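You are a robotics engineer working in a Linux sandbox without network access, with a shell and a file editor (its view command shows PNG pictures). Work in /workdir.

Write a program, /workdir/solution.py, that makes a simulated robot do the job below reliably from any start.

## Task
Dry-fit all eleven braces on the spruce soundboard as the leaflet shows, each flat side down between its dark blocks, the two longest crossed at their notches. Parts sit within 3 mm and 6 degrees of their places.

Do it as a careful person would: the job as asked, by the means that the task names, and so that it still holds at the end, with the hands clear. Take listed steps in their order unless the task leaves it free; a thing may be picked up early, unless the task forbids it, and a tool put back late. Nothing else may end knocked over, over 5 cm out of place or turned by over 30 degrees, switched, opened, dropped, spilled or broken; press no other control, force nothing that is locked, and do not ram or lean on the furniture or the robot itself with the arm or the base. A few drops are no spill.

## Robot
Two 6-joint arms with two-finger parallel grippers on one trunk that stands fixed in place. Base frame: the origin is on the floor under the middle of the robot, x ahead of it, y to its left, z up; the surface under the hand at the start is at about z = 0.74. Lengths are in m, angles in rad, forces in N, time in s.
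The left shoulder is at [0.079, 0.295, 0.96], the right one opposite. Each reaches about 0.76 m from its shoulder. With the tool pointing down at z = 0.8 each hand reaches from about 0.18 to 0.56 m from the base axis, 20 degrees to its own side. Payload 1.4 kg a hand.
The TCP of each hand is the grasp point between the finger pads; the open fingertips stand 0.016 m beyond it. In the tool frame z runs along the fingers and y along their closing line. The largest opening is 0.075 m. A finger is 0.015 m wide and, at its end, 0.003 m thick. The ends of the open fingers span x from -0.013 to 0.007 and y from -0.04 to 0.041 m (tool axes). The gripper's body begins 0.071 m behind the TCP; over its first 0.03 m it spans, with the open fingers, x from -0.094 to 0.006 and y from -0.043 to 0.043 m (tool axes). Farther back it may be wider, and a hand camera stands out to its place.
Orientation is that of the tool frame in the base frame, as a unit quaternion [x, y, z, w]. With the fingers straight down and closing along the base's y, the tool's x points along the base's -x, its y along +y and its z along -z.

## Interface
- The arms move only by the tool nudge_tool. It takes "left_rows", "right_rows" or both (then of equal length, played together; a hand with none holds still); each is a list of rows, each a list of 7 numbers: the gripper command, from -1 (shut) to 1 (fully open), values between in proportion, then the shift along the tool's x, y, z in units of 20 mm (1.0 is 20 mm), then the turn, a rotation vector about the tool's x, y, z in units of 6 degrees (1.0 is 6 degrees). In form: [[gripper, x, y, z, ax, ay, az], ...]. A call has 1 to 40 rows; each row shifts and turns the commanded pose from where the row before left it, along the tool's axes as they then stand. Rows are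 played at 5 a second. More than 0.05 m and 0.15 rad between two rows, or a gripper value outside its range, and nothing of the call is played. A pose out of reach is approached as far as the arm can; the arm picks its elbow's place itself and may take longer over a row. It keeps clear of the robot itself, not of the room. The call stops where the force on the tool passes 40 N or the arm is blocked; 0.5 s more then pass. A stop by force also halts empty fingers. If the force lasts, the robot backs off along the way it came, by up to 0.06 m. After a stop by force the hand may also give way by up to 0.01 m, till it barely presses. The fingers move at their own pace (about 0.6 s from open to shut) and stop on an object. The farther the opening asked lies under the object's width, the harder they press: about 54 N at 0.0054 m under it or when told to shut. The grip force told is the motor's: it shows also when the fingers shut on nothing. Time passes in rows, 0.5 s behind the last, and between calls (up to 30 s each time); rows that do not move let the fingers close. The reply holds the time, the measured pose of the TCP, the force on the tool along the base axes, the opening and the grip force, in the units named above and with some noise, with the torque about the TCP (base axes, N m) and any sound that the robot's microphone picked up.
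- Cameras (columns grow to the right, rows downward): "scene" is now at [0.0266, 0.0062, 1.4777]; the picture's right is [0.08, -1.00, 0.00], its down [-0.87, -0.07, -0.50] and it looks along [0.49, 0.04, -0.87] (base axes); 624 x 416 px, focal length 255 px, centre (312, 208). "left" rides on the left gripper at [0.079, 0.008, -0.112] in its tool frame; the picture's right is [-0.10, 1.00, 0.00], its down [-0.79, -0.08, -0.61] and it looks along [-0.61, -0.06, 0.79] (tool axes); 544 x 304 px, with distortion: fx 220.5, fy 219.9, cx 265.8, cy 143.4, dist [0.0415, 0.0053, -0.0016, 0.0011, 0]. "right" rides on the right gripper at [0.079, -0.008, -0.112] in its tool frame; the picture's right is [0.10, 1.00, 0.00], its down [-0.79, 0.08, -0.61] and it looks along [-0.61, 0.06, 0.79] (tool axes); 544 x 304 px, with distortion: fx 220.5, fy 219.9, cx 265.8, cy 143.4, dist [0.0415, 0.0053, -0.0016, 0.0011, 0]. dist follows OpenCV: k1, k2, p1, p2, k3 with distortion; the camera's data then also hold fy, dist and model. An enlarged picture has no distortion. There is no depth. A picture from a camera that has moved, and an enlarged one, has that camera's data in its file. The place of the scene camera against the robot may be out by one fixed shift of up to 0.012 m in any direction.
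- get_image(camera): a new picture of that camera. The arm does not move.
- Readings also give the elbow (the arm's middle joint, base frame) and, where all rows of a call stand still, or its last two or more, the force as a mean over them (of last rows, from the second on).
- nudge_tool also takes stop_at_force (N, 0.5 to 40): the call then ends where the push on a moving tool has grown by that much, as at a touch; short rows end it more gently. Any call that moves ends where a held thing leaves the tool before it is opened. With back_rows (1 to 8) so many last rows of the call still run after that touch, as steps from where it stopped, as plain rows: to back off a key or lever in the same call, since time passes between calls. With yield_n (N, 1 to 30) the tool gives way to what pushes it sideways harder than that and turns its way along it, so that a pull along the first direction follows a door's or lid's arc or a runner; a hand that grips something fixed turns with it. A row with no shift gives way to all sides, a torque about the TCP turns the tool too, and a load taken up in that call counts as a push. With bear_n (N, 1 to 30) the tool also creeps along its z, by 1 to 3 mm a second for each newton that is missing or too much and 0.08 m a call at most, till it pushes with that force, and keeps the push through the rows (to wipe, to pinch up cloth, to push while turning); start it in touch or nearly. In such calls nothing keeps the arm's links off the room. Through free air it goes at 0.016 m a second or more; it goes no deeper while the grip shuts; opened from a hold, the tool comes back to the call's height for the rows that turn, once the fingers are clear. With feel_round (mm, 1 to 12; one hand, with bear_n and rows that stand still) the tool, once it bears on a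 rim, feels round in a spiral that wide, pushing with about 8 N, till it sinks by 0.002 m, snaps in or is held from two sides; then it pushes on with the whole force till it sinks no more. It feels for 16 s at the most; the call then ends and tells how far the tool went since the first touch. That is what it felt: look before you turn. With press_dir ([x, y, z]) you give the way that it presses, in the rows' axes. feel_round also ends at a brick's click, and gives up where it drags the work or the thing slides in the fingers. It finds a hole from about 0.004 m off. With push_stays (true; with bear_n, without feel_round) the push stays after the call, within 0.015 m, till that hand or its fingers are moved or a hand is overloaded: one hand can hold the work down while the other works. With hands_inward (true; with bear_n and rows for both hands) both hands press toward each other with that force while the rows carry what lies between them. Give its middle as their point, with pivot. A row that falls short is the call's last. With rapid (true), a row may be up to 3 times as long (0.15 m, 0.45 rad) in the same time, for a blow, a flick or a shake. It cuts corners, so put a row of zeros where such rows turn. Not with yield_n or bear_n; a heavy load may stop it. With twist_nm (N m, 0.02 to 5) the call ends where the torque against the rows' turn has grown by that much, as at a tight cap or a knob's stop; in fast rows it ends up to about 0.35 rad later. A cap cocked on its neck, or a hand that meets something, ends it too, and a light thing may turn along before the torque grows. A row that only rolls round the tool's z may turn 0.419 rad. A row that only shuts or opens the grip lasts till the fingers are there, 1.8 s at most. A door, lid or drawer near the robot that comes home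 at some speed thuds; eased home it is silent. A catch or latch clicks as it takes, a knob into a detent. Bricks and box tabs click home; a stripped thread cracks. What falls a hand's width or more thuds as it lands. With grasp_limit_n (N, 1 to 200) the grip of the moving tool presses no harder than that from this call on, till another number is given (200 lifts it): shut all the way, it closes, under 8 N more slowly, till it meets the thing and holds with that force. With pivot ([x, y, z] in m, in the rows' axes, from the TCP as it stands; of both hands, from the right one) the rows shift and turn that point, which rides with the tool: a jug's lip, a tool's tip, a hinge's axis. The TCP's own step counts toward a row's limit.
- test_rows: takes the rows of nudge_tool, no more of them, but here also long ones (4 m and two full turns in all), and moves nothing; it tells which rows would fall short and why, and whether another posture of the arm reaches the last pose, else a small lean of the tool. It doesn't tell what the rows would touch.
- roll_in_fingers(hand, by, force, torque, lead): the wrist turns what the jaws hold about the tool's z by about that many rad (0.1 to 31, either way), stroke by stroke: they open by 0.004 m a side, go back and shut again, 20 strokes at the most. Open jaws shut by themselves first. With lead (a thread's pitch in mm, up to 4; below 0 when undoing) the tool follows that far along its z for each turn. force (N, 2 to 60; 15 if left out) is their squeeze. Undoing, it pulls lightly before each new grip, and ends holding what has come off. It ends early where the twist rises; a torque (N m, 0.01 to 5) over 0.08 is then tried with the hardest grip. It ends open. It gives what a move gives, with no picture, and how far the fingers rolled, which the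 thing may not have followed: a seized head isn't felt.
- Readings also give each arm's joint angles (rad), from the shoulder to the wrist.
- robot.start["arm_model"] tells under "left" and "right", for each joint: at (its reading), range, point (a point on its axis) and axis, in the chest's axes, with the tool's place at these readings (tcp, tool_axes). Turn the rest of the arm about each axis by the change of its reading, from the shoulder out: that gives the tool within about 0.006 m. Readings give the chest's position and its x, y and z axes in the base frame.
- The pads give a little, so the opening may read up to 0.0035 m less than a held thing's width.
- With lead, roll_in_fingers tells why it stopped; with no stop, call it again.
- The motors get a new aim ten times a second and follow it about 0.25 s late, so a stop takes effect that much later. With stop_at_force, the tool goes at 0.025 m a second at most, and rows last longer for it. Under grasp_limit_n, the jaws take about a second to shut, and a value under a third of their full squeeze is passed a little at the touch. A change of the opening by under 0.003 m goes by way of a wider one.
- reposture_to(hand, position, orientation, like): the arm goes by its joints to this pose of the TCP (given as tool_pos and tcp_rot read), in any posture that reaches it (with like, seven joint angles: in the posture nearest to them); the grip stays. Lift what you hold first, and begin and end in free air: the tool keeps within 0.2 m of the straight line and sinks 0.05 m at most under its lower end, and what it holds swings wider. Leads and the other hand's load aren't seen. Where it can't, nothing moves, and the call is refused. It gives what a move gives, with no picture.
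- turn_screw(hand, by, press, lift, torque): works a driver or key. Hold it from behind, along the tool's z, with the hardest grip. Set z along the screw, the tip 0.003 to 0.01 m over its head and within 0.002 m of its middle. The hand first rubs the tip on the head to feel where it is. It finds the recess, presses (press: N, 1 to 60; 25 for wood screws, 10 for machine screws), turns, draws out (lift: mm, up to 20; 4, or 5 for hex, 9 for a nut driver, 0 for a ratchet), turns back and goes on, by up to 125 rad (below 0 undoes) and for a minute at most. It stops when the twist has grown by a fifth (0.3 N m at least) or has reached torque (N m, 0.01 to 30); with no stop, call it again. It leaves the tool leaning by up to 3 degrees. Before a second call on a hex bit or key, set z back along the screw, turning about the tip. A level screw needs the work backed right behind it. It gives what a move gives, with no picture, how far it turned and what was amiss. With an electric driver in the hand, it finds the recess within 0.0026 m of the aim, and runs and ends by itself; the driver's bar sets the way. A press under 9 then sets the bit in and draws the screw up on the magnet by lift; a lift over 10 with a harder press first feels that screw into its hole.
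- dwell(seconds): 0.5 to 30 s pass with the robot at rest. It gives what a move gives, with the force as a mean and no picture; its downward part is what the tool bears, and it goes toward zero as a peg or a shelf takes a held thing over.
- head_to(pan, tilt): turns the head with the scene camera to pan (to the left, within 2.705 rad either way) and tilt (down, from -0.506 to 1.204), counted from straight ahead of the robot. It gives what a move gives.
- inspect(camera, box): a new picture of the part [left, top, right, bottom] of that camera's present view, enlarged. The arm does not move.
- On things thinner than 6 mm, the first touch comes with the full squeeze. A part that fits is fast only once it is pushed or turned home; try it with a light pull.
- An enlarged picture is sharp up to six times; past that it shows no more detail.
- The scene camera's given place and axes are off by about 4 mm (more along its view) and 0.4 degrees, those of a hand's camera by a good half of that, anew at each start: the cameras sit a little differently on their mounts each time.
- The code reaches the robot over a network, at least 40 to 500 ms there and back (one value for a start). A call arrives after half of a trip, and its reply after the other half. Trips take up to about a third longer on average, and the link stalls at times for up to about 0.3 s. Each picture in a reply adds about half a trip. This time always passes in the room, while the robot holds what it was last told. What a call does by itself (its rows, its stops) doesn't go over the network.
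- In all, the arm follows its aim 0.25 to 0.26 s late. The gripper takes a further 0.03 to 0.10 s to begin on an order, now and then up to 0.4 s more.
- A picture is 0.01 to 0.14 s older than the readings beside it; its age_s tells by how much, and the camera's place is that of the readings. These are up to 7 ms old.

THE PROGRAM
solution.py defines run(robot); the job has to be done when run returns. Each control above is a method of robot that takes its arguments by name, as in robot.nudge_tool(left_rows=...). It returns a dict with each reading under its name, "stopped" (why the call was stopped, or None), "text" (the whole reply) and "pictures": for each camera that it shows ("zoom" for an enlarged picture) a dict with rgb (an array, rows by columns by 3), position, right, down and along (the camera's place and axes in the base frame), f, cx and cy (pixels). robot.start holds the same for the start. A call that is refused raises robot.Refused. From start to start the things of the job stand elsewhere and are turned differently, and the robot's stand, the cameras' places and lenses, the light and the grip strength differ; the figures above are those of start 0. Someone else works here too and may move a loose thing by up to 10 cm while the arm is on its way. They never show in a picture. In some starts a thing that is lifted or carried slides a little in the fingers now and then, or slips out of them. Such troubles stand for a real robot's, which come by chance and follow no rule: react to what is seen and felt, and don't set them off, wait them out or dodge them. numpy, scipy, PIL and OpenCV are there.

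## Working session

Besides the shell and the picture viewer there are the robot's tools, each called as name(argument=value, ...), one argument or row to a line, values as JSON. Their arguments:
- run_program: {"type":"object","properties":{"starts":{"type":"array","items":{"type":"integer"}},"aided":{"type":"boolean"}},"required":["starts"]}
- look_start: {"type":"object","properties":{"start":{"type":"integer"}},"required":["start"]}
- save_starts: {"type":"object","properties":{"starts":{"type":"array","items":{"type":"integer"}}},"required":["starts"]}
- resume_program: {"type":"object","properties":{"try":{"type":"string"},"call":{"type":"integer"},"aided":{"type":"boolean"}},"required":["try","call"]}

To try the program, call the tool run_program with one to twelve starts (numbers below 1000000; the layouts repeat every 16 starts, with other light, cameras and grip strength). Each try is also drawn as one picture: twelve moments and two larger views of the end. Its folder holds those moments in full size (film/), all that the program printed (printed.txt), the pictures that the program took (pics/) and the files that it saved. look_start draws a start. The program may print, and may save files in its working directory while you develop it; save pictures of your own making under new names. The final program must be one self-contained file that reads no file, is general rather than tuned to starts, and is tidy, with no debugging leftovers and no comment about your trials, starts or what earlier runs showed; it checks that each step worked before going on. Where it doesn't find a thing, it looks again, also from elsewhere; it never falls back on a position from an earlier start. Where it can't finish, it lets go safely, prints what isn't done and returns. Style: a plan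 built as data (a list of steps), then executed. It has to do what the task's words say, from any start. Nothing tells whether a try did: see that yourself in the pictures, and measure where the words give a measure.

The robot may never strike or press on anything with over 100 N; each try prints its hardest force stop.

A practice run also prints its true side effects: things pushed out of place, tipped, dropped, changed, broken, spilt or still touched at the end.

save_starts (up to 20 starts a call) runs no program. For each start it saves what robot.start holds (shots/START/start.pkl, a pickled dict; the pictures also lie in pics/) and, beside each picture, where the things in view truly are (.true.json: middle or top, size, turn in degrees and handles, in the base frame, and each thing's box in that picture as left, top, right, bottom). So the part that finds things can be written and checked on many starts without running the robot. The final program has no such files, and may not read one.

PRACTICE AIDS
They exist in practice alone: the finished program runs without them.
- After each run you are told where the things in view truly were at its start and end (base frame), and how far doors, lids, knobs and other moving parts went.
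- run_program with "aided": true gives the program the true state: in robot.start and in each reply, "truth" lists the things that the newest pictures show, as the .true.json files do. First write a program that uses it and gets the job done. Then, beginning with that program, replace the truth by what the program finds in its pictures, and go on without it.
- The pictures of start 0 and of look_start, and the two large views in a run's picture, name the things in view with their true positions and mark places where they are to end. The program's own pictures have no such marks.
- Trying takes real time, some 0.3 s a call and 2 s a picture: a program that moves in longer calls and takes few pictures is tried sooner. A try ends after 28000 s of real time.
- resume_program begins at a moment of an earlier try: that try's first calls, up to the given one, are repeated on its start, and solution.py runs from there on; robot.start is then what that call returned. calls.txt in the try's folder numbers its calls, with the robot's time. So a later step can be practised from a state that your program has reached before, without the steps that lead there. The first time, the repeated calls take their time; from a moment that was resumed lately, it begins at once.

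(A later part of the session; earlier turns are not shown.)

```bash
cd /workdir && cat src/c_shapes.py src/d_survey.py
```

```text
# ---------------------------------------------------------------- the kit

MM = 0.001
TABLE_Z, TRAY_Z, SOUNDBOARD_Z = 0.74, 0.75, 0.76
BLOCK_HEIGHT = 4.8 * MM


def warmth(colours):
    """How far a colour lies toward orange: more on the braces than on the spruce, least on mat and trays."""
    return np.log((colours[..., 0] + 6) / (colours[..., 2] + 6))


class BraceShape:
    """One kind of brace, given in mm. Its origin is the middle of its flat side; x points to the notch's end."""
    SMEAR = (-1, 0, 1)
    END, NOTCH_AT, NOTCH_WIDTH = 6.5, 118, 9.2

    def __init__(self, name, length, width, height, taper, notch=None):
        self.name, self.notched = name, notch is not None
        self.length, self.width, self.height = length * MM, width * MM, height * MM
        stations = [(0, 0, self.END), (0.4 * taper, 0, self.END + 0.62 * (height - self.END)), (taper, 0, height)]
        if notch:
            near, far = self.NOTCH_AT - self.NOTCH_WIDTH / 2, self.NOTCH_AT + self.NOTCH_WIDTH / 2
            stations += [(near, 0, height), (near + 0.01, *notch), (far - 0.01, *notch), (far, 0, height),
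                         (148, 0, height), (189.5, 0, 11), (235, 0, 14.8), (length - 20, 0, 11), (length, 0, self.END)]
        else:
            stations += [(length - x, low, high) for x, low, high in stations[::-1]]
        sections, half = [], width / 2
        for x, low, high in stations[::-1]:
            cut = 0.01 if (low, high) == notch and high < height else min(0.27 * width, 2.1)
            outline = [(-half, low), (half, low), (half, high - 1.2 * cut), (half - cut, high), (cut - half, high),
                       (-half, high - 1.2 * cut)]
            sections.append([[length / 2 - x, y, z] for y, z in outline])
        self.sections = np.array(sections) * MM
        self.corners = self.sections.reshape(-1, 3)
        self.solids = [self.sections[i:i + 2].reshape(-1, 3) for i in range(len(sections) - 1)]
        self.edges = loft_edges(self.sections, 2 * MM)
        self.middle = np.array([0, 0, self.height / 2])
        self.ends = np.array([[-self.length / 2, 0, 0], [self.length / 2, 0, 0]])
        along = np.linspace(-1, 1, 40) * (self.length / 2 - MM)
        self.middles = np.column_stack([along, 0 * along, self.top(along) / 2])

    def top(self, x):
        return np.interp(x, self.sections[:, 3, 0], self.sections[:, 3, 2])

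    def across(self, quarter):
        """How wide and how high it is when rolled by so many quarter turns."""
        return (self.height, self.width) if quarter % 2 else (self.width, self.height)

    def rolled(self, quarter):
        """Its pose, when rolled so, against the middle of the face that it then lies on."""
        R = rot(quarter * math.pi / 2 * EX)
        return pose(R, EZ * self.across(quarter)[1] / 2 - R @ self.middle)

    def ways_to_lie(self):
        """Quarter turns of roll, turn end for end, and how much less likely that is than standing."""
        return [(quarter, turn, doubt) for quarter, doubt in ((0, 0), (1, 0.02), (3, 0.02), (2, 0.04))
                for turn in ((0, math.pi) if self.notched else (0,))]

    def footing(self, T):
        """The frame of the face that it lies on at the pose T, and the quarter turns of its roll."""
        quarter = round(math.atan2(T[2, 1], T[2, 2]) / (math.pi / 2)) % 4
        return T @ inv(self.rolled(quarter)), quarter

    @staticmethod
    def blobs(view):
        warm = warmth(view.rgb) * np.clip(view.rgb[..., 0] / 90, 0, 1)
        return blurred(warm, 2.5) - blurred(warm, 14)

    @staticmethod
    def edge_strength(colours):
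        change = np.linalg.norm(colours[:, 4:-2] - colours[:, 2:-4], axis=-1)
        warm = warmth(colours)
        warmer = warm[:, :-6] > warm[:, 6:] + 0.05
        brighter = colours[:, :-6, 0] > 1.4 * colours[:, 6:, 0]
        return np.where(warmer, change / 12, brighter * 0.5 * change / (change + 30)) * (warm[:, :-6] > 0.5)


LONG_CROSS = BraceShape("long cross brace", 308, 8, 16, 46, notch=(0, 8))
SHORT_CROSS = BraceShape("short cross brace", 290, 8, 16, 46, notch=(8.4, 16))
NECK_GRAFT = BraceShape("flat neck graft", 124, 15, 9, 20)
SHOULDER_BAR = BraceShape("thick shoulder bar", 196, 12, 17, 40)
LONG_TONE = BraceShape("long tone bar", 170, 7, 15, 51)
MEDIUM_TONE = BraceShape("medium tone bar", 144, 7, 14, 43.2)
SHORT_TONE = BraceShape("short tone bar", 106, 7, 13, 31.8)
LONG_FINGER = BraceShape("long finger brace", 62, 6, 12, 18.6)
SHORT_FINGER = BraceShape("short finger brace", 47, 6, 12, 14.1)


class Slot:
    """A brace's place on the soundboard, given in mm and degrees from the board's middle; y points to the neck."""

    def __init__(self, shape, x, y, angle):
        self.shape = shape
        self.local = pose(rot(angle * DEG * EZ), (x * MM, y * MM, 0))

    def blocks(self):
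        """The sections of the dark blocks round the slot's ends. A finger brace's inner end has no end block."""
        outline = np.array([(0, 0), (4.5, 0), (4.5, 4.8), (1.6, 4.8), (0, 2.9)]) * MM
        finger = self.shape in (LONG_FINGER, SHORT_FINGER)
        reach, half = self.shape.length / 2, self.shape.width / 2 + (0.8 if finger else 0.55) * MM
        placed = []
        for end in (-1, 1):
            inner, outer = (-12.6 * MM, -3.5 * MM) if finger and end < 0 else (-9.4 * MM, 5.2 * MM)
            if outer > 0:
                placed.append((-end * 90, (end * (reach + 0.8 * MM), 0, 0), 2 * half))
            for side in (-1, 1):
                placed.append((90 - side * 90, (end * (reach + (inner + outer) / 2), side * half, 0), outer - inner))
        return [apply(self.local @ pose(rot(angle * DEG * EZ), at), prism(outline, length))
                for angle, at, length in placed]


LEAFLET_ORDER = [
    Slot(LONG_CROSS, -25.47, -17.03, 45), Slot(SHORT_CROSS, 19.11, -10.70, 135),
    Slot(NECK_GRAFT, 0, 188.68, 0), Slot(SHOULDER_BAR, 0, 148.60, 0),
    Slot(LONG_TONE, -8.03, -112.70, 8), Slot(MEDIUM_TONE, 20.00, -149.76, 8), Slot(SHORT_TONE, 19.00, -185.79, 8),
    Slot(LONG_FINGER, 74.65, -16.11, 45), Slot(LONG_FINGER, -74.65, -16.11, 135),
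    Slot(SHORT_FINGER, 104.04, -56.10, 45), Slot(SHORT_FINGER, -104.04, -56.10, 135),
]


class BlocksShape:
    """The dark blocks, by which the soundboard is known."""
    SMEAR = (0,)

    def __init__(self):
        blocks = [block for slot in LEAFLET_ORDER for block in slot.blocks()]
        self.solids = [block.reshape(-1, 3) for block in blocks]
        self.edges = np.vstack([loft_edges(block, 2.5 * MM) for block in blocks])
        self.middles = np.array([solid.mean(0) for solid in self.solids])

    @staticmethod
    def blobs(view):
        red, green = view.rgb[..., 0], view.rgb[..., 1]
        around = cv2.morphologyEx(green, cv2.MORPH_CLOSE, np.ones((21, 21)))
        dark = (green < 0.55 * around) & (around > 50) & (red > 1.2 * green) & (view.hidden == 0)
        return blurred(dark, 2.5) - blurred(dark, 10)

    @staticmethod
    def edge_strength(colours):
        green = colours[..., 1]
        rise = (green[:, 4:-2] - green[:, 2:-4]) / (0.12 * (green.max(1, keepdims=True) + 10))
        return rise * (green[:, :-6] < 0.75 * green[:, 6:])


class FeltShape:
    """The felt of a brace board (a tray, for short), inside its wooden rim."""
    SMEAR = (-1, 0, 1)
    HALF, RIM = np.array([156, 69, 0]) * MM, np.array([4, 4, 0]) * MM

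    def __init__(self):
        x, y, _ = self.HALF
        sections = prism([(-y, -0.1 * MM), (y, -0.1 * MM), (y, 0), (-y, 0)], 2 * x)
        self.solids = [sections.reshape(-1, 3)]
        self.edges = loft_edges(sections, 4 * MM)

    @staticmethod
    def edge_strength(colours):
        red, warm = colours[..., 0], warmth(colours)
        return (red[:, 4:-2] - red[:, 2:-4]) / 15 * (warm[:, 6:] > warm[:, :-6] + 0.1)


def pegs(holders):
    """The middles of a tray's pegs, for holders given as (brace, x, y) in mm."""
    return np.array([[x * MM + end * (shape.length / 2 - 9 * MM), y * MM + side * (shape.width / 2 + 3 * MM), 3.5 * MM]
                     for shape, x, y in holders for end in (-1, 1) for side in (-1, 1)])


def mirrored(half, z=0.0):
    """A closed outline on the soundboard from its one half, given in mm."""
    return np.array([(x, y, z) for x, y in half] + [(-x, y, z) for x, y in half[::-1]]) * MM


BLOCKS, FELT = BlocksShape(), FeltShape()
PEG_PATTERNS = [
    pegs([(LONG_CROSS, 0, -48), (SHOULDER_BAR, 52, 0), (SHORT_FINGER, -115, 0), (LONG_FINGER, -112, 48),
          (LONG_FINGER, -10, 48), (SHORT_TONE, 93, 48)]),
    pegs([(SHORT_CROSS, 0, 48), (LONG_TONE, 62, 0), (SHORT_FINGER, -105, 0), (NECK_GRAFT, -88, -48),
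          (MEDIUM_TONE, 81, -48)]),
]
SOUNDBOARD_OUTLINE = mirrored([
    (42, 224), (77, 219), (98, 208), (114, 185), (120, 152), (117, 120), (109, 85), (105, 52), (110, 20), (125, -10),
    (142, -40), (158, -80), (165, -120), (157, -155), (132, -188), (92, -210), (47, -221), (12, -225)])
BRIDGE_PLATE = mirrored([(41, -40), (77, -76)], z=2)
SOUNDHOLE = mirrored([(40 * math.sin(a), 88 + 40 * math.cos(a)) for a in np.linspace(0, math.pi, 13)], z=-2.5)

# ---------------------------------------------------------------- finding things in the scene picture

class Grid:
    """A raster over the table, seen from above: rows run along x, columns along y."""
    LOW, HIGH = np.array([0.1, -0.8]), np.array([0.96, 0.8])

    def __init__(self, cell):
        self.cell = cell
        self.shape = tuple(np.round((self.HIGH - self.LOW) / cell).astype(int))

    def places(self, z):
        xy = np.stack(np.indices(self.shape), -1) * self.cell + self.LOW
        return np.dstack([xy, np.full(self.shape, z)])

    def pixels(self, points):
        return ((np.asarray(points)[..., :2] - self.LOW) / self.cell)[..., ::-1]

    def photo(self, view, image, z):
        pixels, _ = view.project(self.places(z))
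        return view.sample(pixels, image.astype(np.float32)) * view.inside(pixels)

    def matches(self, image, points, weights, angles):
        """For a pattern of weighted points: the best score at each cell, and the angle that gives it."""
        pad = int(np.linalg.norm(points, axis=1).max() / self.cell) + 1
        padded = np.pad(image.astype(np.float32), pad)
        best, best_angle = np.full(self.shape, -np.inf, np.float32), np.zeros(self.shape)
        for angle in angles:
            cells = np.round((points @ rot(angle * EZ).T)[:, :2] / self.cell).astype(int) + pad
            score = sum(float(weight) * padded[i:i + self.shape[0], j:j + self.shape[1]]
                        for (i, j), weight in zip(cells, weights))
            best_angle[score > best] = angle
            best = np.maximum(best, score)
        return best, best_angle

    def peak(self, score, angle, z):
        cell = np.unravel_index(score.argmax(), self.shape)
        return pose(rot(angle[cell] * EZ), (*(np.array(cell) * self.cell + self.LOW), z))


class Relief:
    """The height of what stands on the table, by the millimetre."""
    GRID = Grid(MM)

    def __init__(self, heights):
        self.heights = heights

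    def at(self, points):
        return lookup(self.heights, self.GRID.pixels(points))

    def add(self, outline, convex=True):
        """Raises the ground within an outline to the outline's highest point."""
        pixels = np.clip(self.GRID.pixels(outline), 0, np.array(self.GRID.shape[::-1]) - 2)
        (left, top), (right, bottom) = pixels.min(0).astype(int), pixels.max(0).astype(int) + 2
        part, corners = self.heights[top:bottom, left:right], np.round((pixels - [left, top]) * 8).astype(np.int32)
        patch = np.zeros_like(part)
        cv2.fillPoly(patch, [cv2.convexHull(corners) if convex else corners], float(outline[:, 2].max()), shift=3)
        np.maximum(part, patch, out=part)

    def with_braces(self, braces):
        relief = Relief(self.heights.copy())
        for brace in braces:
            sections = apply(brace.T, brace.shape.sections)
            for one, other in zip(sections, sections[1:]):
                cuts = np.linspace(one, other, int(np.linalg.norm(other[0] - one[0]) / (8 * MM)) + 2)
                for i in range(1, len(cuts)):
                    relief.add(cuts[i - 1:i + 1].reshape(-1, 3))
        return relief

    def widened(self, by):
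        return Relief(grown(self.heights, round(by / MM)))

    def hides(self, points, eye):
        steps = np.arange(1.5, 45, 1.5)[:, None] * MM
        line = points[:, None] + unit(eye - points)[:, None] * steps
        return (self.at(line) > line[..., 2] + 0.7 * MM).any(1)

    def rest(self, shape, quarter, place, yaw):
        """The pose in which a brace comes to lie at that place, on whatever is under it."""
        along = np.linspace(-0.48, 0.48, 60) * shape.length
        across = np.array([-0.25, 0.25]) * shape.across(quarter)[0]
        level = pose(rot(yaw * EZ), place)
        ground = self.at(apply(level, along[:, None, None] * EX + across[:, None] * EY)).min(1)
        slopes = np.linspace(-0.35, 0.35, 281)
        lifts = (ground - slopes[:, None] * along).max(1)
        best = np.argmin(lifts + np.abs(slopes) * MM)
        tilted = pose(level[:3, :3] @ rot(-math.atan(slopes[best]) * EY), (place[0], place[1], lifts[best]))
        return tilted @ shape.rolled(quarter)


class Brace:
    """One brace and its pose, which is None while it is not known."""

    def __init__(self, shape, T=None):
        self.shape, self.T = shape, T

    def solids(self):
        return [apply(self.T, solid) for solid in self.shape.solids]


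def resting_body(shape, T, shift=4 * MM, lift=MM):
    """A body for a brace that lies on something: free to slide and turn, less so to rise and tilt."""
    footing, quarter = shape.footing(T)
    spread = [shift, shift, lift, 0.03, 2 * lift / shape.length, 2 * shift / shape.length]
    return Body(shape.rolled(quarter), parent=Body(footing, spread))


def likeness(sightings):
    """From 0 to 1: how closely a brace's outline was found, with extra weight on each of its ends."""
    close = np.concatenate([1 / (1 + (s.miss / 0.9) ** 2) for s in sightings])
    along = np.concatenate([s.points[:, 0] for s in sightings]) / (sightings[0].shape.length / 2)
    unseen = 0.3 * (sum(s.in_frame for s in sightings) - len(close))
    whole = (close.sum() + 0.3 * unseen) / (len(close) + unseen + 2)
    ends = [(close[end].sum() + 0.7 * whole) / (end.sum() + 1) for end in (along > 0.999, along < -0.999)]
    return 0.7 * whole + 0.15 * sum(ends)


def on_table(shift, turn):
    """The spread of a thing that can only slide and turn on what it lies on."""
    return [shift, shift, 1e-5, 1e-5, 1e-5, turn]


def find_soundboard(view):
    """The soundboard's rough pose, from the pattern of its blocks."""
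    grid = Grid(4 * MM)
    dark = grid.photo(view, blurred(BLOCKS.blobs(view), 4), SOUNDBOARD_Z + BLOCK_HEIGHT / 2)
    ends = np.vstack([apply(slot.local, slot.shape.ends) for slot in LEAFLET_ORDER])
    score, angle = grid.matches(np.minimum(dark, 0.12), ends, np.ones(len(ends)), np.arange(0, 360, 2.5) * DEG)
    body = Body(grid.peak(score, angle, SOUNDBOARD_Z), on_table(0.05, 0.2))
    hunt([Sighting(view, BLOCKS, body)], body, on_table(4 * MM, 0.02))
    return body.T


def find_trays(view, felt):
    """The poses of the two trays, from a mask of their felt."""
    grid = Grid(4 * MM)
    felt = grid.photo(view, blurred(felt, 4), TRAY_Z)
    border = np.array([(x, y, 0) for x in np.linspace(-1, 1, 7) for y in np.linspace(-1, 1, 4)
                       if 1 in (abs(x), abs(y))])
    margin = np.array([6, 6, 0]) * MM
    points = np.vstack([border * (FELT.HALF - margin), border * (FELT.HALF + margin)])
    score, angle = grid.matches(felt, points, np.repeat([1, -1], len(border)), np.arange(-90, 90, 2) * DEG)
    trays = []
    for _ in range(5):
        body = Body(grid.peak(score, angle, TRAY_Z), on_table(0.01, 0.05))
        score[np.linalg.norm(grid.places(TRAY_Z) - body.T[:3, 3], axis=-1) < 0.12] = -np.inf
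        sighting = Sighting(view, FELT, body)
        fit([sighting], [10, 6, 3, 2])
        if sighting.share() > 0.45 and len(trays) < 2:
            trays.append(body.T)
    return trays


def wooden_streaks(wood, explained):
    """The straight runs of unexplained wood in a mask, as pairs of end pixels."""
    depth = cv2.distanceTransform(wood & (1 - explained), cv2.DIST_L2, 5) + 0.01 * explained
    depth[[0, -1]] = depth[:, [0, -1]] = 0
    ridge = (depth > 2.5) & (depth > cv2.dilate(depth, np.ones((5, 5))) - 0.7)
    seeds = np.random.default_rng(0).permutation(np.argwhere(ridge)[:, ::-1].astype(float))
    angles = np.arange(0, 360, 0.75) * DEG
    ways = np.column_stack([np.cos(angles), np.sin(angles)])
    streaks, half = [], len(ways) // 2

    def runs(starts, directions):
        values = lookup(depth, starts[:, None] + directions[:, None] * np.arange(0, 600, 2)[:, None])
        return values * np.cumprod(values > 0, 1) * (np.cumsum(values < 0.5, 1) < 20)

    while len(seeds):
        middle = seeds[:1]
        for _ in range(2):
            way = ways[runs(middle, ways).sum(1).reshape(2, half).sum(0).argmax()]
            across = way[::-1] * [1, -1]
            lanes = middle + np.arange(-4, 5, 2)[:, None] * across
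            ends = np.array([middle[0] + w * (2 * np.nonzero(runs(lanes, w[None]) > 1.5)[1].max() + 2)
                             for w in (way, -way)])
            middle = seeds[[np.linalg.norm(seeds - ends.mean(0), axis=1).argmin()]]
        length, apart = np.linalg.norm(ends[0] - ends[1]), seeds - ends.mean(0)
        used = (np.abs(apart @ way) < length / 2 + 3) & (np.abs(apart @ across) < 6)
        seeds = seeds[~used & (np.linalg.norm(seeds - seeds[0], axis=1) > 8)]
        if length > 30:
            streaks.append(ends)
    return streaks


class Bench:
    """What is known of the things on the table."""

    def __init__(self):
        self.scene_error = None
        self.soundboard = None
        self.trays = []
        self.braces = [Brace(slot.shape) for slot in LEAFLET_ORDER]
        self.ground = self.clear = None

    def relief(self, without=None):
        return self.ground.with_braces([b for b in self.braces if b.T is not None and b is not without])

    def update(self, view):
        """Takes in a scene picture of the whole table. False if the soundboard does not show in it."""
        if not self.update_soundboard(view):
            return False
        smooth = blurred(view.rgb, 1.2)
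        on_spruce = view.project(apply(self.soundboard, SOUNDBOARD_OUTLINE * 0.9))[0]
        logs = np.log(smooth + 6) - np.log(np.median(lookup(smooth, on_spruce), 0) + 6)
        light, warm = logs[..., 0], logs[..., 0] - logs[..., 2]
        green = blurred(logs[..., 1] - (logs[..., 0] + logs[..., 2]) / 2, 1.5) > -0.065
        dull = (warm < -0.15) & (light < -0.35)
        self.trays = find_trays(view, dull & ~green)
        self.update_ground(view, mat=dull & green, paper=(warm < -0.15) & (light > -0.3), warm=warm)
        self.update_braces(view, *self.wood(view, warm, light))
        return True

    def update_soundboard(self, view):
        """Finds the soundboard. The first time, its being level also tells the scene camera's own error."""
        for guess in (self.soundboard, None):
            body = Body(find_soundboard(view) if guess is None else guess, on_table(0.05, 0.2))
            relief = None if self.ground is None else Relief(0 * self.ground.heights).with_braces(
                [b for b in self.braces if b.T is not None])
            sighting = Sighting(view, BLOCKS, body, relief)
            fit([sighting], [6, 4, 3, 2, 2])
            if sighting.share() > 0.55:
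                self.soundboard, self.scene_error = body.T, view.camera.local
                view.camera.information = None
                return True
        return False

    def update_ground(self, view, mat, paper, warm):
        """Builds the relief without the braces, and marks where the table is known to be clear."""
        grid = Relief.GRID
        mat, paper = ((grid.photo(view, mask & (view.hidden == 0), TABLE_Z) > 0.5).astype(np.uint8)
                      for mask in (mat, paper))
        mat = cv2.morphologyEx(mat, cv2.MORPH_OPEN, np.ones((5, 5)))
        paper = cv2.morphologyEx(paper, cv2.MORPH_OPEN, np.ones((9, 9)))
        behind = np.cumsum(np.maximum.accumulate(grown(paper, 5), 0), 0, np.float32) * MM
        self.ground = Relief(TABLE_Z + np.minimum(4 * behind + 0.02, 0.3) * (behind > 0))
        self.ground.add(apply(self.soundboard, SOUNDBOARD_OUTLINE), convex=False)
        for T in self.trays:
            self.ground.add(apply(T, box(-FELT.HALF - FELT.RIM, FELT.HALF + FELT.RIM)))
        boards = (self.ground.heights > TABLE_Z + MM) & (behind == 0)
        _, labels, sizes, _ = cv2.connectedComponentsWithStats(
            cv2.morphologyEx(mat | boards, cv2.MORPH_CLOSE, np.ones((5, 5))))
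        self.clear = (labels == 1 + sizes[1:, cv2.CC_STAT_AREA].argmax()).astype(np.uint8)
        for solid in BLOCKS.solids + [BRIDGE_PLATE]:
            self.ground.add(apply(self.soundboard, solid))
        for T in self.trays:
            patterns = [pattern * [way, way, 1] for pattern in PEG_PATTERNS for way in (1, -1)]
            for peg in max(patterns, key=lambda p: lookup(warm > 0, view.project(apply(T, p))[0]).mean()):
                self.ground.add(apply(T, peg + box((-4, -2, 0), (4, 2, 0)) * MM))

    def wood(self, view, warm, light):
        """A mask of what has the braces' colour, and one of the parts of table and boards that have it too."""
        def region(outline):
            pixels = np.round(view.project(apply(self.soundboard, outline))[0]).astype(np.int32)
            return cv2.fillPoly(np.zeros(warm.shape, np.uint8), [pixels], 1)

        spruce = region(SOUNDBOARD_OUTLINE)
        rims = grown(spruce | region(SOUNDBOARD_OUTLINE - 20 * MM * EZ), 2) & grown(1 - spruce, 8)
        for T in self.trays:
            outer = view.paint([apply(T, box(-FELT.HALF - FELT.RIM - 10 * MM * EZ, FELT.HALF + FELT.RIM))], 1)
            rims |= outer & grown(1 - view.paint([apply(T, FELT.solids[0])]), 1)
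        corners = cv2.convexHull(cv2.findNonZero(self.clear))[:, 0, ::-1] * MM + Grid.LOW
        beyond = 1 - view.paint([np.column_stack([corners, np.full(len(corners), TABLE_Z)])])
        own = rims | grown(region(BRIDGE_PLATE) | region(SOUNDHOLE) | beyond, 2)
        wood = (warm > np.where(spruce, 0.08, -0.05)) & (light > np.where(spruce, -0.6, -1.1)) & (view.hidden == 0)
        return wood.astype(np.uint8), own

    def update_braces(self, view, wood, own):
        """Confirms each brace where it was, and searches the picture for the others."""
        for brace in self.braces:
            if brace.T is not None:
                sighting = Sighting(view, brace.shape, resting_body(brace.shape, brace.T), self.relief(brace))
                fit([sighting], [4, 2, 2])
                brace.T = sighting.body.T if likeness([sighting]) > 0.6 else None
        for least in (0.75, 0.62, 0.5):
            missing = [b for b in self.braces if b.T is None]
            if not missing:
                return
            taken = view.paint([solid for b in self.braces if b.T is not None for solid in b.solids()], 1)
            found = self.candidates(view, wood, own | taken, {b.shape: None for b in missing}, loose=least < 0.7)
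            for score, sighting in sorted(found, key=lambda item: -item[0]):
                brace = next((b for b in missing if b.T is None and b.shape is sighting.shape), None)
                middles = view.project(apply(sighting.body.T, sighting.shape.middles))[0]
                if brace and score > least and lookup(taken, middles).mean() < 0.4:
                    brace.T, brace.score = sighting.body.T, score
                    taken |= view.paint(brace.solids(), 1)

    def candidates(self, view, wood, explained, shapes, loose):
        """Tries the shapes, standing and lying, on every streak of wood of a fitting length."""
        found, relief = [], self.relief()
        for streak in wooden_streaks(wood, explained):
            for shape in shapes:
                for place, yaw in self.places_along(view, relief, streak, shape, loose):
                    for quarter, turn, doubt in shape.ways_to_lie():
                        T = relief.rest(shape, quarter, place, yaw + turn)
                        if lookup(wood, view.project(apply(T, shape.middles))[0]).mean() < 0.6:
                            continue
                        sighting = Sighting(view, shape, resting_body(shape, T), relief)
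                        fit([sighting], [8, 4, 2])
                        found.append((likeness([sighting]) - doubt, sighting))
                        if found[-1][0] < 0.25:
                            break
        return found

    @staticmethod
    def places_along(view, relief, streak, shape, loose):
        """Places and directions in which a brace would show as that streak or, if loose, share an end with it."""
        for anchor in (-1, 1) if loose else (0,):
            tried = []
            for level in (TABLE_Z, TRAY_Z, SOUNDBOARD_Z + 5 * MM):
                heights = np.full((2, 1), level)
                for _ in range(3):
                    a, b = view.on_level(streak, heights + 5 * MM)
                    spare, yaw = np.linalg.norm(b - a) - shape.length, math.atan2(b[1] - a[1], b[0] - a[0])
                    place = (a + b) / 2 + anchor * unit(b - a) * (spare / 2 - MM)
                    heights = apply(relief.rest(shape, 0, place, yaw), shape.ends)[:, 2:]
                fitting = spare > -0.55 * shape.length if loose else abs(spare) < 9 * MM
                if fitting and all(np.abs(heights - other).max() > 3 * MM for other in tried):
                    tried.append(heights)
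                    yield place, yaw
```

```bash
cd /workdir && cat src/e_arm.py dev/x1.py dev/lib.py
```

```text
# ---------------------------------------------------------------- the arms

class Setback(Exception):
    """A step did not go as planned; the job goes on from a fresh look at the table."""


def camera_pose(picture):
    return pose(orthonormal(np.column_stack([picture["right"], picture["down"], picture["along"]])),
                picture["position"])


class ArmModel:
    """Where a hand truly is for given readings, learnt from its camera's views of the soundboard.

    Its numbers, six to a row: the shoulder's pose error; for each joint its offset, its sag under load,
    its lag behind the command and its play under load; and the camera's pose error on its mount.
    """
    USUAL = np.array([[0, 0, 0, 0, -14, 0], [0, 0, 0, 0, 0, 0], [0, 0.8, 0, 4.7, 9, 0],
                      [-4, -0.7, 0, -0.5, -1.4, -0.9], [0, 0, 0, 1.5, 0, 3], [0, 0, 0, 0, 0, 0]]).ravel() * 1e-3
    SPREAD = np.array([[10, 10, 8, 6, 8, 10], [10, 10, 10, 30, 30, 50], [0.1, 0.6, 1, 2, 3, 5],
                       [1.5, 1, 1, 1, 1, 1], [0.1, 0.1, 0.1, 2, 2, 2], [2.5, 2.5, 3, 5, 4, 4]]).ravel() * 1e-3
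    SCATTER = np.array([0.4, 0.4, 0.4, 1.5, 1.5, 1.5]) * 1e-3

    def __init__(self, hand, mount):
        self.hand, self.told_mount = hand, mount
        self.shoulder = pose(None, SHOULDER_AT * [1, SIDE[hand], 1])
        self.samples = []
        self.adopt(self.USUAL)
        self.covariance = np.diag(self.SPREAD ** 2)

    def adopt(self, numbers):
        self.numbers = numbers
        self.base = self.shoulder @ step(numbers[:6]) @ inv(self.shoulder)
        self.per_joint = numbers[6:30].reshape(4, 6)
        self.mount = self.told_mount @ step(numbers[30:])

    def causes(self, q, lead):
        torques = gravity_torques(*arm_frames(self.hand, q))
        return np.array([np.ones(6), torques, np.tanh(lead / 0.004), np.tanh(torques / 0.03)])

    def true_joints(self, q, lead=np.zeros(6)):
        return q + (self.per_joint * self.causes(q, lead)).sum(0)

    def tool(self, q, lead=np.zeros(6)):
        return self.base @ forward(self.hand, self.true_joints(q, lead))

    def joints_for(self, T):
        """The joint readings at which the tool truly has the pose T."""
        q = wanted = inverse(self.hand, inv(self.base) @ T)[0]
        for _ in range(2):
            q = q + wanted - self.true_joints(q)
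        return q

    def strain(self, poses):
        """For true tool poses: 0 where the arm is at ease, more near its limits, infinite beyond them."""
        q, stretch = inverse(self.hand, inv(self.base) @ poses)
        room = joint_room(q - self.per_joint[0])
        strain = np.clip(1 - room / 0.3, 0, 1) ** 2 + np.clip(1 - stretch / 0.025, 0, 1) ** 2
        folded = q[..., 2] > 2.6
        return np.where((room > 0.07) & (stretch > 3 * MM) & ~folded, strain, np.inf)

    def camera(self, q, lead):
        """The camera's pose, and how it changes (in its own axes) with each of the model's numbers."""
        T, joints, axes = arm_frames(self.hand, self.true_joints(q, lead))
        C = T @ self.mount

        def twists(points, directions):
            return np.hstack([np.cross(directions, C[:3, 3] - points) @ C[:3, :3], directions @ C[:3, :3]]).T

        shifts = np.vstack([C[:3, :3].T, np.zeros((3, 3))])
        columns = [shifts, twists(self.shoulder[:3, 3], np.eye(3))]
        columns += [twists(joints, axes) * cause for cause in self.causes(q, lead)] + [np.eye(6)]
        return self.base @ C, np.hstack(columns)

    def doubt(self, q, lead):
        """The spread of the camera's predicted pose."""
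        J = self.camera(q, lead)[1]
        return np.sqrt(np.diag(J @ self.covariance @ J.T) + self.SCATTER ** 2)

    def learn(self, q, lead, seen, covariance):
        self.samples.append((q, lead, seen, np.linalg.inv(covariance + np.diag(self.SCATTER ** 2))))
        for _ in range(3):
            H, g = np.diag(self.SPREAD ** -2), (self.USUAL - self.numbers) / self.SPREAD ** 2
            for q, lead, seen, weight in self.samples:
                C, J = self.camera(q, lead)
                miss = offset(C, seen)
                weight = weight / math.sqrt(1 + (miss @ weight @ miss / 30))
                H, g = H + J.T @ weight @ J, g + J.T @ weight @ miss
            self.covariance = np.linalg.inv(H)
            self.adopt(self.numbers + self.covariance @ g)


class Arm:
    """One arm, moved by true poses of its tool."""
    ROW_UNITS = np.array([0.02] * 3 + [6 * DEG] * 3)
    SHAKE = np.array([0.6, 1.3, -1.3, 1.0, 0.8, 0.8])  # How a tremor that frees the joints is shared among them.
    WIDEST = 0.075
    CRUISE_Z = 0.80

    def __init__(self, robot, hand, readings):
        self.robot, self.hand, self.readings = robot, hand, readings
        self.model = ArmModel(hand, inv(self.as_read()) @ camera_pose(robot.start["pictures"][hand]))
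        self.command = self.as_read()
        self.opening = self.WIDEST
        self.drift = np.eye(4)  # What the latest look adds to the model.
        self.load = self.hold = None  # The brace in the fingers, and its pose in the tool's axes.
        self.parking = pose(tool_turn(SIDE[hand] * 1.4), (0.1, SIDE[hand] * 0.58, 0.9))

    def sense(self, name):
        return self.readings[f"{self.hand}_{name}"]

    def as_read(self):
        return pose(Rotation.from_quat(self.sense("tcp_rot")).as_matrix(), self.sense("tool_pos"))

    def state(self):
        """The joint readings, and how far the command is ahead of them."""
        q = inverse(self.hand, self.as_read())[0]
        return q, inverse(self.hand, self.command)[0] - q

    @property
    def T(self):
        return self.drift @ self.model.tool(*self.state())

    @property
    def aim(self):
        return self.drift @ self.model.tool(inverse(self.hand, self.command)[0])

    def joints_for(self, T):
        return self.model.joints_for(inv(self.drift) @ T)

    def solids(self):
        hand = [apply(self.T, solid) for solid in HAND_SOLIDS + finger_solids(self.sense("finger_gap"))]
        limbs = limb_solids(self.hand, self.model.true_joints(*self.state()))
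        return hand + [apply(self.model.base, solid) for solid in limbs]

    def bulk(self):
        """Points all over the hand and its load, in the tool's axes."""
        points = [filled(HAND_SOLIDS), *finger_solids(self.opening)]
        if self.load is not None:
            points.append(apply(self.hold, np.vstack([self.load.shape.corners, self.load.shape.middles])))
        return np.vstack(points)

    def lifted(self, T, to=CRUISE_Z):
        """The pose T, raised till nothing of hand or load is lower than to."""
        return shifted(T, max(to - apply(T, self.bulk())[:, 2].min(), 0) * EZ)

    def anchor(self):
        """Makes the pose that the robot holds as its command the one that is reckoned with here."""
        q = inverse(self.hand, self.command)[0]
        self.readings.update(self.robot.reposture_to(
            hand=self.hand, position=self.command[:3, 3].tolist(),
            orientation=Rotation.from_matrix(self.command[:3, :3]).as_quat().tolist(),
            like=[float(angle) for angle in joints_as_read(self.hand, q)]))

    def play(self, joint_rows, **options):
        """Plays one row for each set of joint angles."""
        for first in range(0, len(joint_rows), 40):
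            rows = []
            for q in joint_rows[first:first + 40]:
                row = np.round(offset(self.command, forward(self.hand, q)) / self.ROW_UNITS, 2)
                self.command = self.command @ step(row * self.ROW_UNITS)
                rows.append([round(2 * self.opening / self.WIDEST - 1, 2), *row.tolist()])
            self.readings.update(self.robot.nudge_tool(**{self.hand + "_rows": rows}, **options))
            if self.readings["stopped"]:
                self.command = self.as_read()
                raise Setback(f"the {self.hand} arm was stopped: {self.readings['stopped']}")

    def set_opening(self, opening, **options):
        self.opening = float(opening)
        self.play([inverse(self.hand, self.command)[0]] * 3, **options)

    def line(self, start, goal, pace):
        """Poses along the straight way, pace (m) apart."""
        change = offset(start, goal)
        count = int(max(np.linalg.norm(change[:3]) / pace, np.linalg.norm(change[3:]) / (4 * pace))) + 1
        return [between(start, goal, (i + 1) / count) for i in range(count)]

    def follow(self, poses, tremor=0.0, **options):
        """Goes through poses. A tremor (rad) keeps the joints from sticking, so that they follow closely."""
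        swings = tremor * (-1.0) ** np.arange(len(poses))
        self.play([self.joints_for(T) + swing * self.SHAKE for T, swing in zip(poses, swings)], **options)

    def glide(self, goal, pace=0.015):
        self.follow(self.line(self.aim, goal, pace))

    def creep(self, goal, pace=MM):
        """Goes straight and slowly, under a slight tremor that dies away at the end."""
        poses = self.line(self.aim, goal, pace)
        self.follow(poses + [goal] * 8, np.r_[np.full(len(poses) + 4, 0.013), 0.01, 0.007, 0.004, 0])

    def settle(self, goal):
        """Comes to rest on a pose in free air, under a tremor that dies away."""
        poses = self.line(self.aim, goal, 0.01)
        self.follow(poses + [goal] * 16, np.r_[np.zeros(len(poses)), np.linspace(0.028, 0.006, 15), 0])

    def swing(self, start, goal, tuck):
        """Poses of a level swing about the shoulder from start to goal, drawn in by tuck (m) on the way."""
        q0, q1 = (inverse(self.hand, T)[0] for T in (start, goal))
        headings = [q[0] + q[5] for q in (q0, q1)]
        tilts = [pose(rot(-heading * EZ) @ T[:3, :3]) for heading, T in zip(headings, (start, goal))]
        bulk = self.bulk()
        lows = [apply(T, bulk)[:, 2].min() for T in (start, goal)]
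        poses = []
        for part in np.linspace(0, 1, int(np.abs(q1 - q0) @ [10, 8, 8, 3, 3, 6] + 80 * tuck) + 2):
            q = q0 + part * (q1 - q0)
            R = rot((q[0] + q[5]) * EZ) @ between(*tilts, part)[:3, :3]
            inward = -tuck * min(1.0, 2 * math.sin(math.pi * part)) * rot(q[0] * EZ) @ EX
            T = pose(R, apply(forward(self.hand, q), WRIST_IN_TOOL) + inward - R @ WRIST_IN_TOOL)
            poses.append(shifted(T, (np.interp(part, (0, 1), lows) - apply(T, bulk)[:, 2].min()) * EZ))
        return poses

    def travel(self, goal, ground):
        """Goes up, across and down to a pose, clear of what stands on the table."""
        start, end = self.lifted(self.aim), self.lifted(goal)
        bulk = self.bulk()

        def hindrance(poses):
            points = apply_each(np.array(poses), bulk)
            q, stretch = inverse(self.hand, inv(self.model.base) @ np.array(poses))
            beyond = (stretch < MM) | (joint_room(q - self.model.per_joint[0]) < 0.02)
            return (beyond | (points[..., 2] < ground.at(points) + 0.01).any(1))[1:-1].sum()

        for tuck in (0, 0.02, 0.05, 0.09, 0.14):
            across = self.swing(start, end, tuck)
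            if not hindrance(across):
                stops = [self.aim] + across + [goal]
                paces = [0.01] + [0.03] * (len(across) - 1) + [0.012]
                self.follow([T for a, b, pace in zip(stops, stops[1:], paces) for T in self.line(a, b, pace)])
                return
        raise Setback(f"no clear way for the {self.hand} arm")


# ---------------------------------------------------------------- the cameras

class Eyes:
    """Takes pictures and marks in them what the robot itself hides."""
    TABLE = box((0.17, -0.76, TABLE_Z), (0.9, 0.76, TABLE_Z))

    def __init__(self, robot, arms, bench):
        self.robot, self.arms, self.bench = robot, arms, bench
        self.wide = None

    def turn_head(self, pan, tilt):
        self.robot.head_to(pan=pan, tilt=tilt)
        self.wide = self.robot.get_image(camera="scene")["pictures"]["scene"]

    def stitched(self, points, f):
        """A scene picture with the focal length f that covers the points, put together from enlarged parts."""
        X = apply(inv(camera_pose(self.wide)), points)
        centre, size = np.array([self.wide["cx"], self.wide["cy"]]), np.array(self.wide["rgb"].shape[1::-1])
        zoom, overlap = f / self.wide["f"], 8
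        pixels, whole = np.clip(self.wide["f"] * X[:, :2] / X[:, 2:] + centre, 0, size) * zoom, np.floor(size * zoom)
        low, high = pixels.min(0), pixels.max(0)
        counts = np.maximum(np.ceil((high - low) / size - 0.2), 1).astype(int)
        span = np.minimum(counts * (size - overlap) + overlap, whole).astype(int)
        origin = np.round(np.clip((low + high - span) / 2, 0, whole - span))
        rgb, centre = np.zeros((span[1], span[0], 3), np.uint8), centre * zoom - origin
        for x in np.round(np.linspace(0, span[0] - size[0], counts[0])):
            for y in np.round(np.linspace(0, span[1] - size[1], counts[1])):
                corner = origin + [x, y]
                part = self.robot.inspect(camera="scene", box=(np.r_[corner, corner + size] / zoom).tolist())
                part = part["pictures"]["zoom"]
                scale = f / part["f"]
                shift = centre - 0.5 - scale * (np.array([part["cx"], part["cy"]]) - 0.5)
                cv2.warpAffine(part["rgb"], np.column_stack([scale * np.eye(2), shift]), tuple(span.tolist()), rgb,
                               cv2.INTER_LINEAR, cv2.BORDER_TRANSPARENT)
        return dict(part, rgb=rgb, f=f, cx=centre[0], cy=centre[1])

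    def scene(self, points=TABLE, f=1200.0):
        picture = self.stitched(points, f)
        told = Body(camera_pose(picture))
        if self.bench.scene_error is None:
            view = View(picture, Body(np.eye(4), [4 * MM, 4 * MM, 8 * MM, 0.007, 0.007, 0.007], told))
        else:
            view = View(picture, Body(self.bench.scene_error, parent=told))
        view.hidden = view.paint([solid for arm in self.arms.values() for solid in arm.solids()], 3)
        return view

    def hand(self, arm, camera):
        """A view from an arm's own camera, for which the body camera stands."""
        height, width = self.robot.start["pictures"][arm.hand]["rgb"].shape[:2]
        view = View(self.robot.inspect(camera=arm.hand, box=[0, 0, width, height])["pictures"]["zoom"], camera)
        tool = camera.T @ inv(arm.model.mount)
        own = [apply(tool, solid) for solid in finger_solids(arm.sense("finger_gap")) + [PALM]]
        view.hidden = view.paint(own + self.arms[OTHER[arm.hand]].solids(), 3)
        return view
import pickle,time
np.set_printoptions(precision=1,suppress=True,linewidth=170,sign=' ')
def tour(arm,bench,count=12):
    random=np.random.default_rng(0);poses=[];blocks=apply(bench.soundboard,BLOCKS.middles);bulk=arm.bulk();g=bench.ground.widened(.02)
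    for _ in range(4000):
        at=apply(bench.soundboard,random.uniform([-.2,-.25,0],[.15,.25,0]));out=at-arm.model.shoulder[:3,3]
        T=pose(tool_turn(math.atan2(out[1],out[0])+random.uniform(-1.8,1.8),random.uniform(-.3,.7),random.uniform(-.3,.3)),at)
        T=shifted(T,(random.uniform(.81,.86)-apply(T,bulk)[:,2].min())*EZ)
        X=apply(inv(T@arm.model.mount),blocks);seen=(np.abs(X[:,0])<1.1*X[:,2])&(np.abs(X[:,1])<.6*X[:,2])&(X[:,2]<.35)
        P=apply(T,bulk)
        if arm.model.strain(T)<.2 and seen.sum()>=24 and (P[:,2]>g.at(P)+.02).all(): poses.append(T)
    poses=poses[:200];Js=[arm.model.camera(inverse(arm.hand,T)[0],np.zeros(6))[1]/ArmModel.SCATTER[:,None] for T in poses];C=arm.model.covariance;out=[]
    for _ in range(count):
        i=int(np.argmax([np.linalg.slogdet(np.eye(6)+J@C@J.T)[1] for J in Js]));J=Js.pop(i);out.append(poses.pop(i));C=np.linalg.inv(np.linalg.inv(C)+J.T@J)
    return sorted(out,key=lambda T:inverse(arm.hand,T)[0][5])
def run(robot):
    rd=dict(robot.start);arms={h:Arm(robot,h,rd) for h in HANDS};bench=Bench();eyes=Eyes(robot,arms,bench);flat=Relief(np.full(Relief.GRID.shape,TABLE_Z,'f4'))
    for a in arms.values(): a.anchor();a.travel(a.parking,flat)
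    eyes.turn_head(0,1.);bench.update(eyes.scene());out={}
    for h,a in arms.items():
        log=[]
        for i,T in enumerate(tour(a,bench)):
            a.travel(shifted(T,.02*(i<3)*EZ),bench.ground)
            if i%2: a.settle(a.aim)
            q,lead=a.state();d=a.model.doubt(q,lead);cam=Body(a.T@a.model.mount,[.03]*3+[.15]*3);v=eyes.hand(a,cam);S=Sighting(v,BLOCKS,Body(bench.soundboard))
            hunt([S],cam,1.3*d+[.001]*3*2);fit([S],[5,3,2,2]);log.append('%d/%.2f'%(len(S.miss),S.share()))
            if S.share()>.7: a.model.learn(q,lead,cam.T,cam.covariance)
        print(h,*log)
        print(np.std([offset(a.model.camera(q,l)[0],s) for q,l,s,w in a.model.samples],0)*1e3)
        res=[];rng=np.random.default_rng(1)
        for k in range(10):
            while 1:
                at=apply(bench.soundboard,rng.uniform([-.15,-.2,.05],[.1,.2,.05]));T=pose(tool_turn(rng.uniform(-2.5,2.5),rng.choice([0,.3,.6])),at);P=apply(T,a.bulk())
                if a.model.strain(T)<.9 and a.model.strain(shifted(T,.02*EZ))<1 and (P[:,2]>bench.ground.at(P)+.02).all(): break
            H=shifted(T,.009*EZ);a.travel(H,bench.ground);row=[]
            for what,G in(('settle',H),('settle',H),('creep',T)):
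                getattr(a,what)(G);cam=Body(a.T@a.model.mount,[.002]*3+[.005]*3);v=eyes.hand(a,cam);S=Sighting(v,BLOCKS,Body(bench.soundboard));fit([S],[5,3,2,2])
                row.append((G,a.T,cam.T@inv(a.model.mount),a.state(),S.hits().sum(),a.sense('mean force') if h+'_mean force' in rd else None))
            res.append(row)
        out[h]=(a.model.numbers,a.model.covariance,a.model.samples,res,a.model.told_mount)
        a.travel(a.parking,bench.ground)
    pickle.dump(out,open('x1.pkl','wb'));print(rd['time'])
    robot.head_to(pan=0,tilt=-.4)
import pickle,sys,glob,time
sys.path.insert(0,'dev');from plot import *
for _f in sorted(glob.glob('src/*.py')): exec(compile(open(_f).read(),_f,'exec'))
np.set_printoptions(precision=2,suppress=True,linewidth=170,sign=' ')
def camT(p): return pose(orthonormal(np.array([p['right'],p['down'],p['along']]).T),p['position'])
def sv(s): return pickle.load(open('runs/%s_start%d/sv.pkl'%('008' if s<8 else '009',s),'rb'))
def draw(SS,k=1):
    im=cv2.resize(SS[0].view.rgb.astype('u1'),None,fx=k,fy=k,interpolation=cv2.INTER_CUBIC)
    for S in SS:
      px=S.view.project(apply(S.body.T,S.points))[0]
      for p,m in zip(px,S.miss): cv2.circle(im,tuple(np.round((p+.5)*k-.5).astype(int).tolist()),1,(0,255,0) if abs(m)<1 else (255,0,0),-1)
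    return im[...,::-1]
import json,os
for _f in('dev/a.png','dev/b.png'):
    if os.path.exists(_f): os.remove(_f)
def truth(s):
    th={}
    for t in sv(s)['truth']+[t for c in['scene','left','right'] for t in json.load(open(f'shots/{s}/pics/000_{c}.true.json'))['things']]:
        if not any(u['name']==t['name'] and np.linalg.norm(np.subtract(u['centre'],t['centre']))<.01 for u in th.values()): th[len(th)]=t
    return list(th.values())
def crop(S,k=3,m=25,size=None):
    S=S if isinstance(S,list) else [S];v=S[0].view
    px=v.project(apply(S[0].body.T,S[0].shape.edges[:,0]))[0];lo=np.clip(px.min(0)-m,0,np.array(v.rgb.shape[1::-1])-30).astype(int);hi=np.maximum(px.max(0)+m,lo+30).astype(int)
    im=v.rgb[lo[1]:hi[1],lo[0]:hi[0]].astype('u1')
    if size: k=min(size[0]/im.shape[1],size[1]/im.shape[0],4)
    im=cv2.resize(im,None,fx=k,fy=k,interpolation=cv2.INTER_CUBIC)
    for s in S:
      for p,e in zip(v.project(apply(s.body.T,s.points))[0],s.miss): cv2.circle(im,tuple(np.round((p-lo+.5)*k-.5).astype(int).tolist()),1,(0,255,0) if abs(e)<1 else (255,0,0),-1)
    return im[...,::-1].copy()
```

```bash
cd /workdir && ls runs/010_start0 runs/010_start0/film | head -40; sed -n 1,200p runs/010_start0/calls.txt | cut -c1-220 | awk 'NR>95 && NR<150'; cat dev/t7.py dev/t8.py dev/plot.py dev/par.sh dev/t3.py
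```

```text
runs/010_start0:
calls.txt
film
film.png
pics
printed.txt
solution.py
x1.pkl

runs/010_start0/film:
00_0s.png
01_32s.png
02_64s.png
03_94s.png
04_126s.png
05_161s.png
06_192s.png
07_251s.png
08_320s.png
09_401s.png
10_511s.png
11_627s.png
96 258.6 s inspect
97 262.9 s nudge_tool
98 263.1 s inspect
99 267.6 s nudge_tool
100 267.9 s inspect
101 275.4 s nudge_tool
102 279.6 s nudge_tool
103 279.8 s inspect
104 284.2 s nudge_tool
105 284.4 s inspect
106 288.8 s nudge_tool
107 289.0 s inspect
108 298.0 s nudge_tool
109 299.1 s nudge_tool
110 303.3 s nudge_tool
111 303.5 s inspect
112 307.9 s nudge_tool
113 308.1 s inspect
114 312.7 s nudge_tool
115 312.9 s inspect
116 320.1 s nudge_tool
117 329.3 s nudge_tool
118 329.5 s inspect
119 334.0 s nudge_tool
120 338.1 s nudge_tool
121 338.4 s inspect
122 344.4 s nudge_tool
123 344.7 s inspect
124 351.3 s nudge_tool
125 355.5 s nudge_tool
126 355.7 s inspect
127 358.9 s nudge_tool
128 359.2 s inspect
129 368.3 s nudge_tool
130 372.4 s nudge_tool
131 372.6 s inspect
132 378.5 s nudge_tool
133 378.7 s inspect
134 384.8 s nudge_tool
135 388.9 s nudge_tool
136 389.2 s inspect
137 396.4 s nudge_tool
138 396.7 s inspect
139 401.2 s nudge_tool
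140 405.4 s nudge_tool
141 405.6 s inspect
142 411.6 s nudge_tool
143 411.9 s inspect
144 417.3 s nudge_tool
145 421.5 s nudge_tool
146 421.7 s inspect
147 430.4 s nudge_tool
148 434.6 s nudge_tool
149 434.8 s inspect
exec(open('dev/lib.py').read())
np.set_printoptions(precision=1)
A=[]
for f in sorted(glob.glob('runs/%s*/x1.pkl'%sys.argv[1])):
    for h,(n,C,S,res,M) in pickle.load(open(f,'rb')).items():
        m=ArmModel(h,M);m.adopt(n);print(f[5:16],h,n[:12]*1e3,n[13:17]*1e3,n[30:]*1e3)
        E=[]
        for row in res:
            e=[]
            for G,T,V,st,hits,F in row:
                R=rot(st[0][0]*EZ);d=lambda a,b:np.r_[(a[:3,3]-b[:3,3])@R,rotvec(a[:3,:3]@b[:3,:3].T)@R]*1e3
                e.append(np.r_[d(T,G),d(V,T),st[1]*1e3])
            E.append(e)
        E=np.array(E);A.append(E)
        print('   vis-model',E[...,6:12].reshape(-1,6).std(0),'change',(E[:,2,6:12]-E[:,1,6:12]).std(0))
        if f.endswith('t0/x1.pkl') and h=='left': print(np.array([np.r_[offset(m.camera(q,l)[0],s)*1e3,q,l*1e3,m.causes(q,l)[1][3:]*10] for q,l,s,w in S]))
A=np.vstack(A)
for k in range(3): print(k,A[:,k].mean(0),'\n ',A[:,k].std(0))
exec(open('dev/lib.py').read())
np.set_printoptions(precision=1)
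for f in sorted(glob.glob('runs/%s*/x1.pkl'%sys.argv[1])):
    for h,(n,C,S,res,M) in pickle.load(open(f,'rb')).items():
        print(f[5:16],h,[int(np.abs(s[1]).max()*1e3) for s in S],[int(np.abs(r[1][3][1]).max()*1e3) for r in res])
        if max(np.abs(r[1][3][1]).max() for r in res)>.03:
            for r in res: q,l=r[1][3];print('   ',np.round(q*100),np.round(offset(forward(h,q+l),forward(h,q))*1e3))
import cv2,numpy as np
def plot(series,w=400,h=300,title='',lines=True,lim=None):
    im=np.full((h,w,3),255,'u1');X=np.concatenate([s[0] for s in series]);Y=np.concatenate([s[1] for s in series])
    x0,x1,y0,y1=lim or (X.min(),X.max(),Y.min(),Y.max())
    f=lambda x,y:(int(10+(w-20)*(x-x0)/(x1-x0+1e-12)),int(h-10-(h-35)*(y-y0)/(y1-y0+1e-12)))
    cv2.line(im,f(x0,0),f(x1,0),(200,200,200));cv2.line(im,f(0,y0),f(0,y1),(200,200,200))
    for s,c in zip(series,[(200,0,0),(0,0,220),(0,150,0),(0,140,200),(160,0,160),(0,0,0)]*9):
        p=[f(x,y) for x,y in zip(*s)]
        for a,b in zip(p,p[1:]):
            if lines: cv2.line(im,a,b,c,1,cv2.LINE_AA)
            cv2.circle(im,b,2 if lines else 1,c,-1)
    cv2.putText(im,'%s x[%.1f %.1f] y[%.1f %.1f]'%(title,x0,x1,y0,y1),(5,14),0,.45,(0,0,0));return im
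def grid(ims,c,name='dev/a.png'):
    h=max(i.shape[0] for i in ims);w=max(i.shape[1] for i in ims);G=np.zeros((h*((len(ims)+c-1)//c),w*c,3),'u1')
    for k,i in enumerate(ims): G[k//c*h:k//c*h+i.shape[0],k%c*w:k%c*w+i.shape[1]]=i
    cv2.imwrite(name,G)
export OMP_NUM_THREADS=1 OPENBLAS_NUM_THREADS=1; python3 $1 0 1 2 3 4 5 6 7 > /tmp/o1 2>&1 & python3 $1 8 9 10 11 12 13 14 15 > /tmp/o2 2>&1; wait; cat /tmp/o1 /tmp/o2
exec(open('dev/lib.py').read())
for s in map(int,sys.argv[1:]):
    T=truth(s);m=sv(s)['mosaic'];v=View(m,Body(np.eye(4),[.004,.004,.008,.007,.007,.007],Body(camT(m))));t0=time.time()
    b=Bench();b.update(v);B=b.soundboard
    C=pose(None,[round((B[0,3]-.005)/.05)*.05+.005,round(B[1,3]/.05)*.05,.76])@inv(B)
    print(s,'%.1fs'%(time.time()-t0),[round(1e3*min(np.linalg.norm((C@t)[:2,3]-u['centre'][:2]) for u in T if 'brace board' in u['name']),1).item() for t in b.trays],np.array([r.score for r in b.braces if r.T is not None]))
    for r in b.braces:
        if r.T is None: print('   MISSING',r.shape.name);continue
        p=apply(C@r.T,r.shape.middle);t=min((t for t in T if t['name']==r.shape.name),key=lambda t:np.linalg.norm(p-t['centre']));e=(p-t['centre'])*1e3;tilt=math.acos(min(1,r.T[2,2]))/DEG
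        if np.abs(e).max()>2 or abs(tilt-t['tilt'])>3: print('   ',r.shape.name,e,'tilt %.0f/%d score %.2f'%(tilt,t['tilt'],r.score),t['size'])
        if r.shape.notched and abs(yaw_of(r.T))<1.5: print('    reversed',r.shape.name)
```

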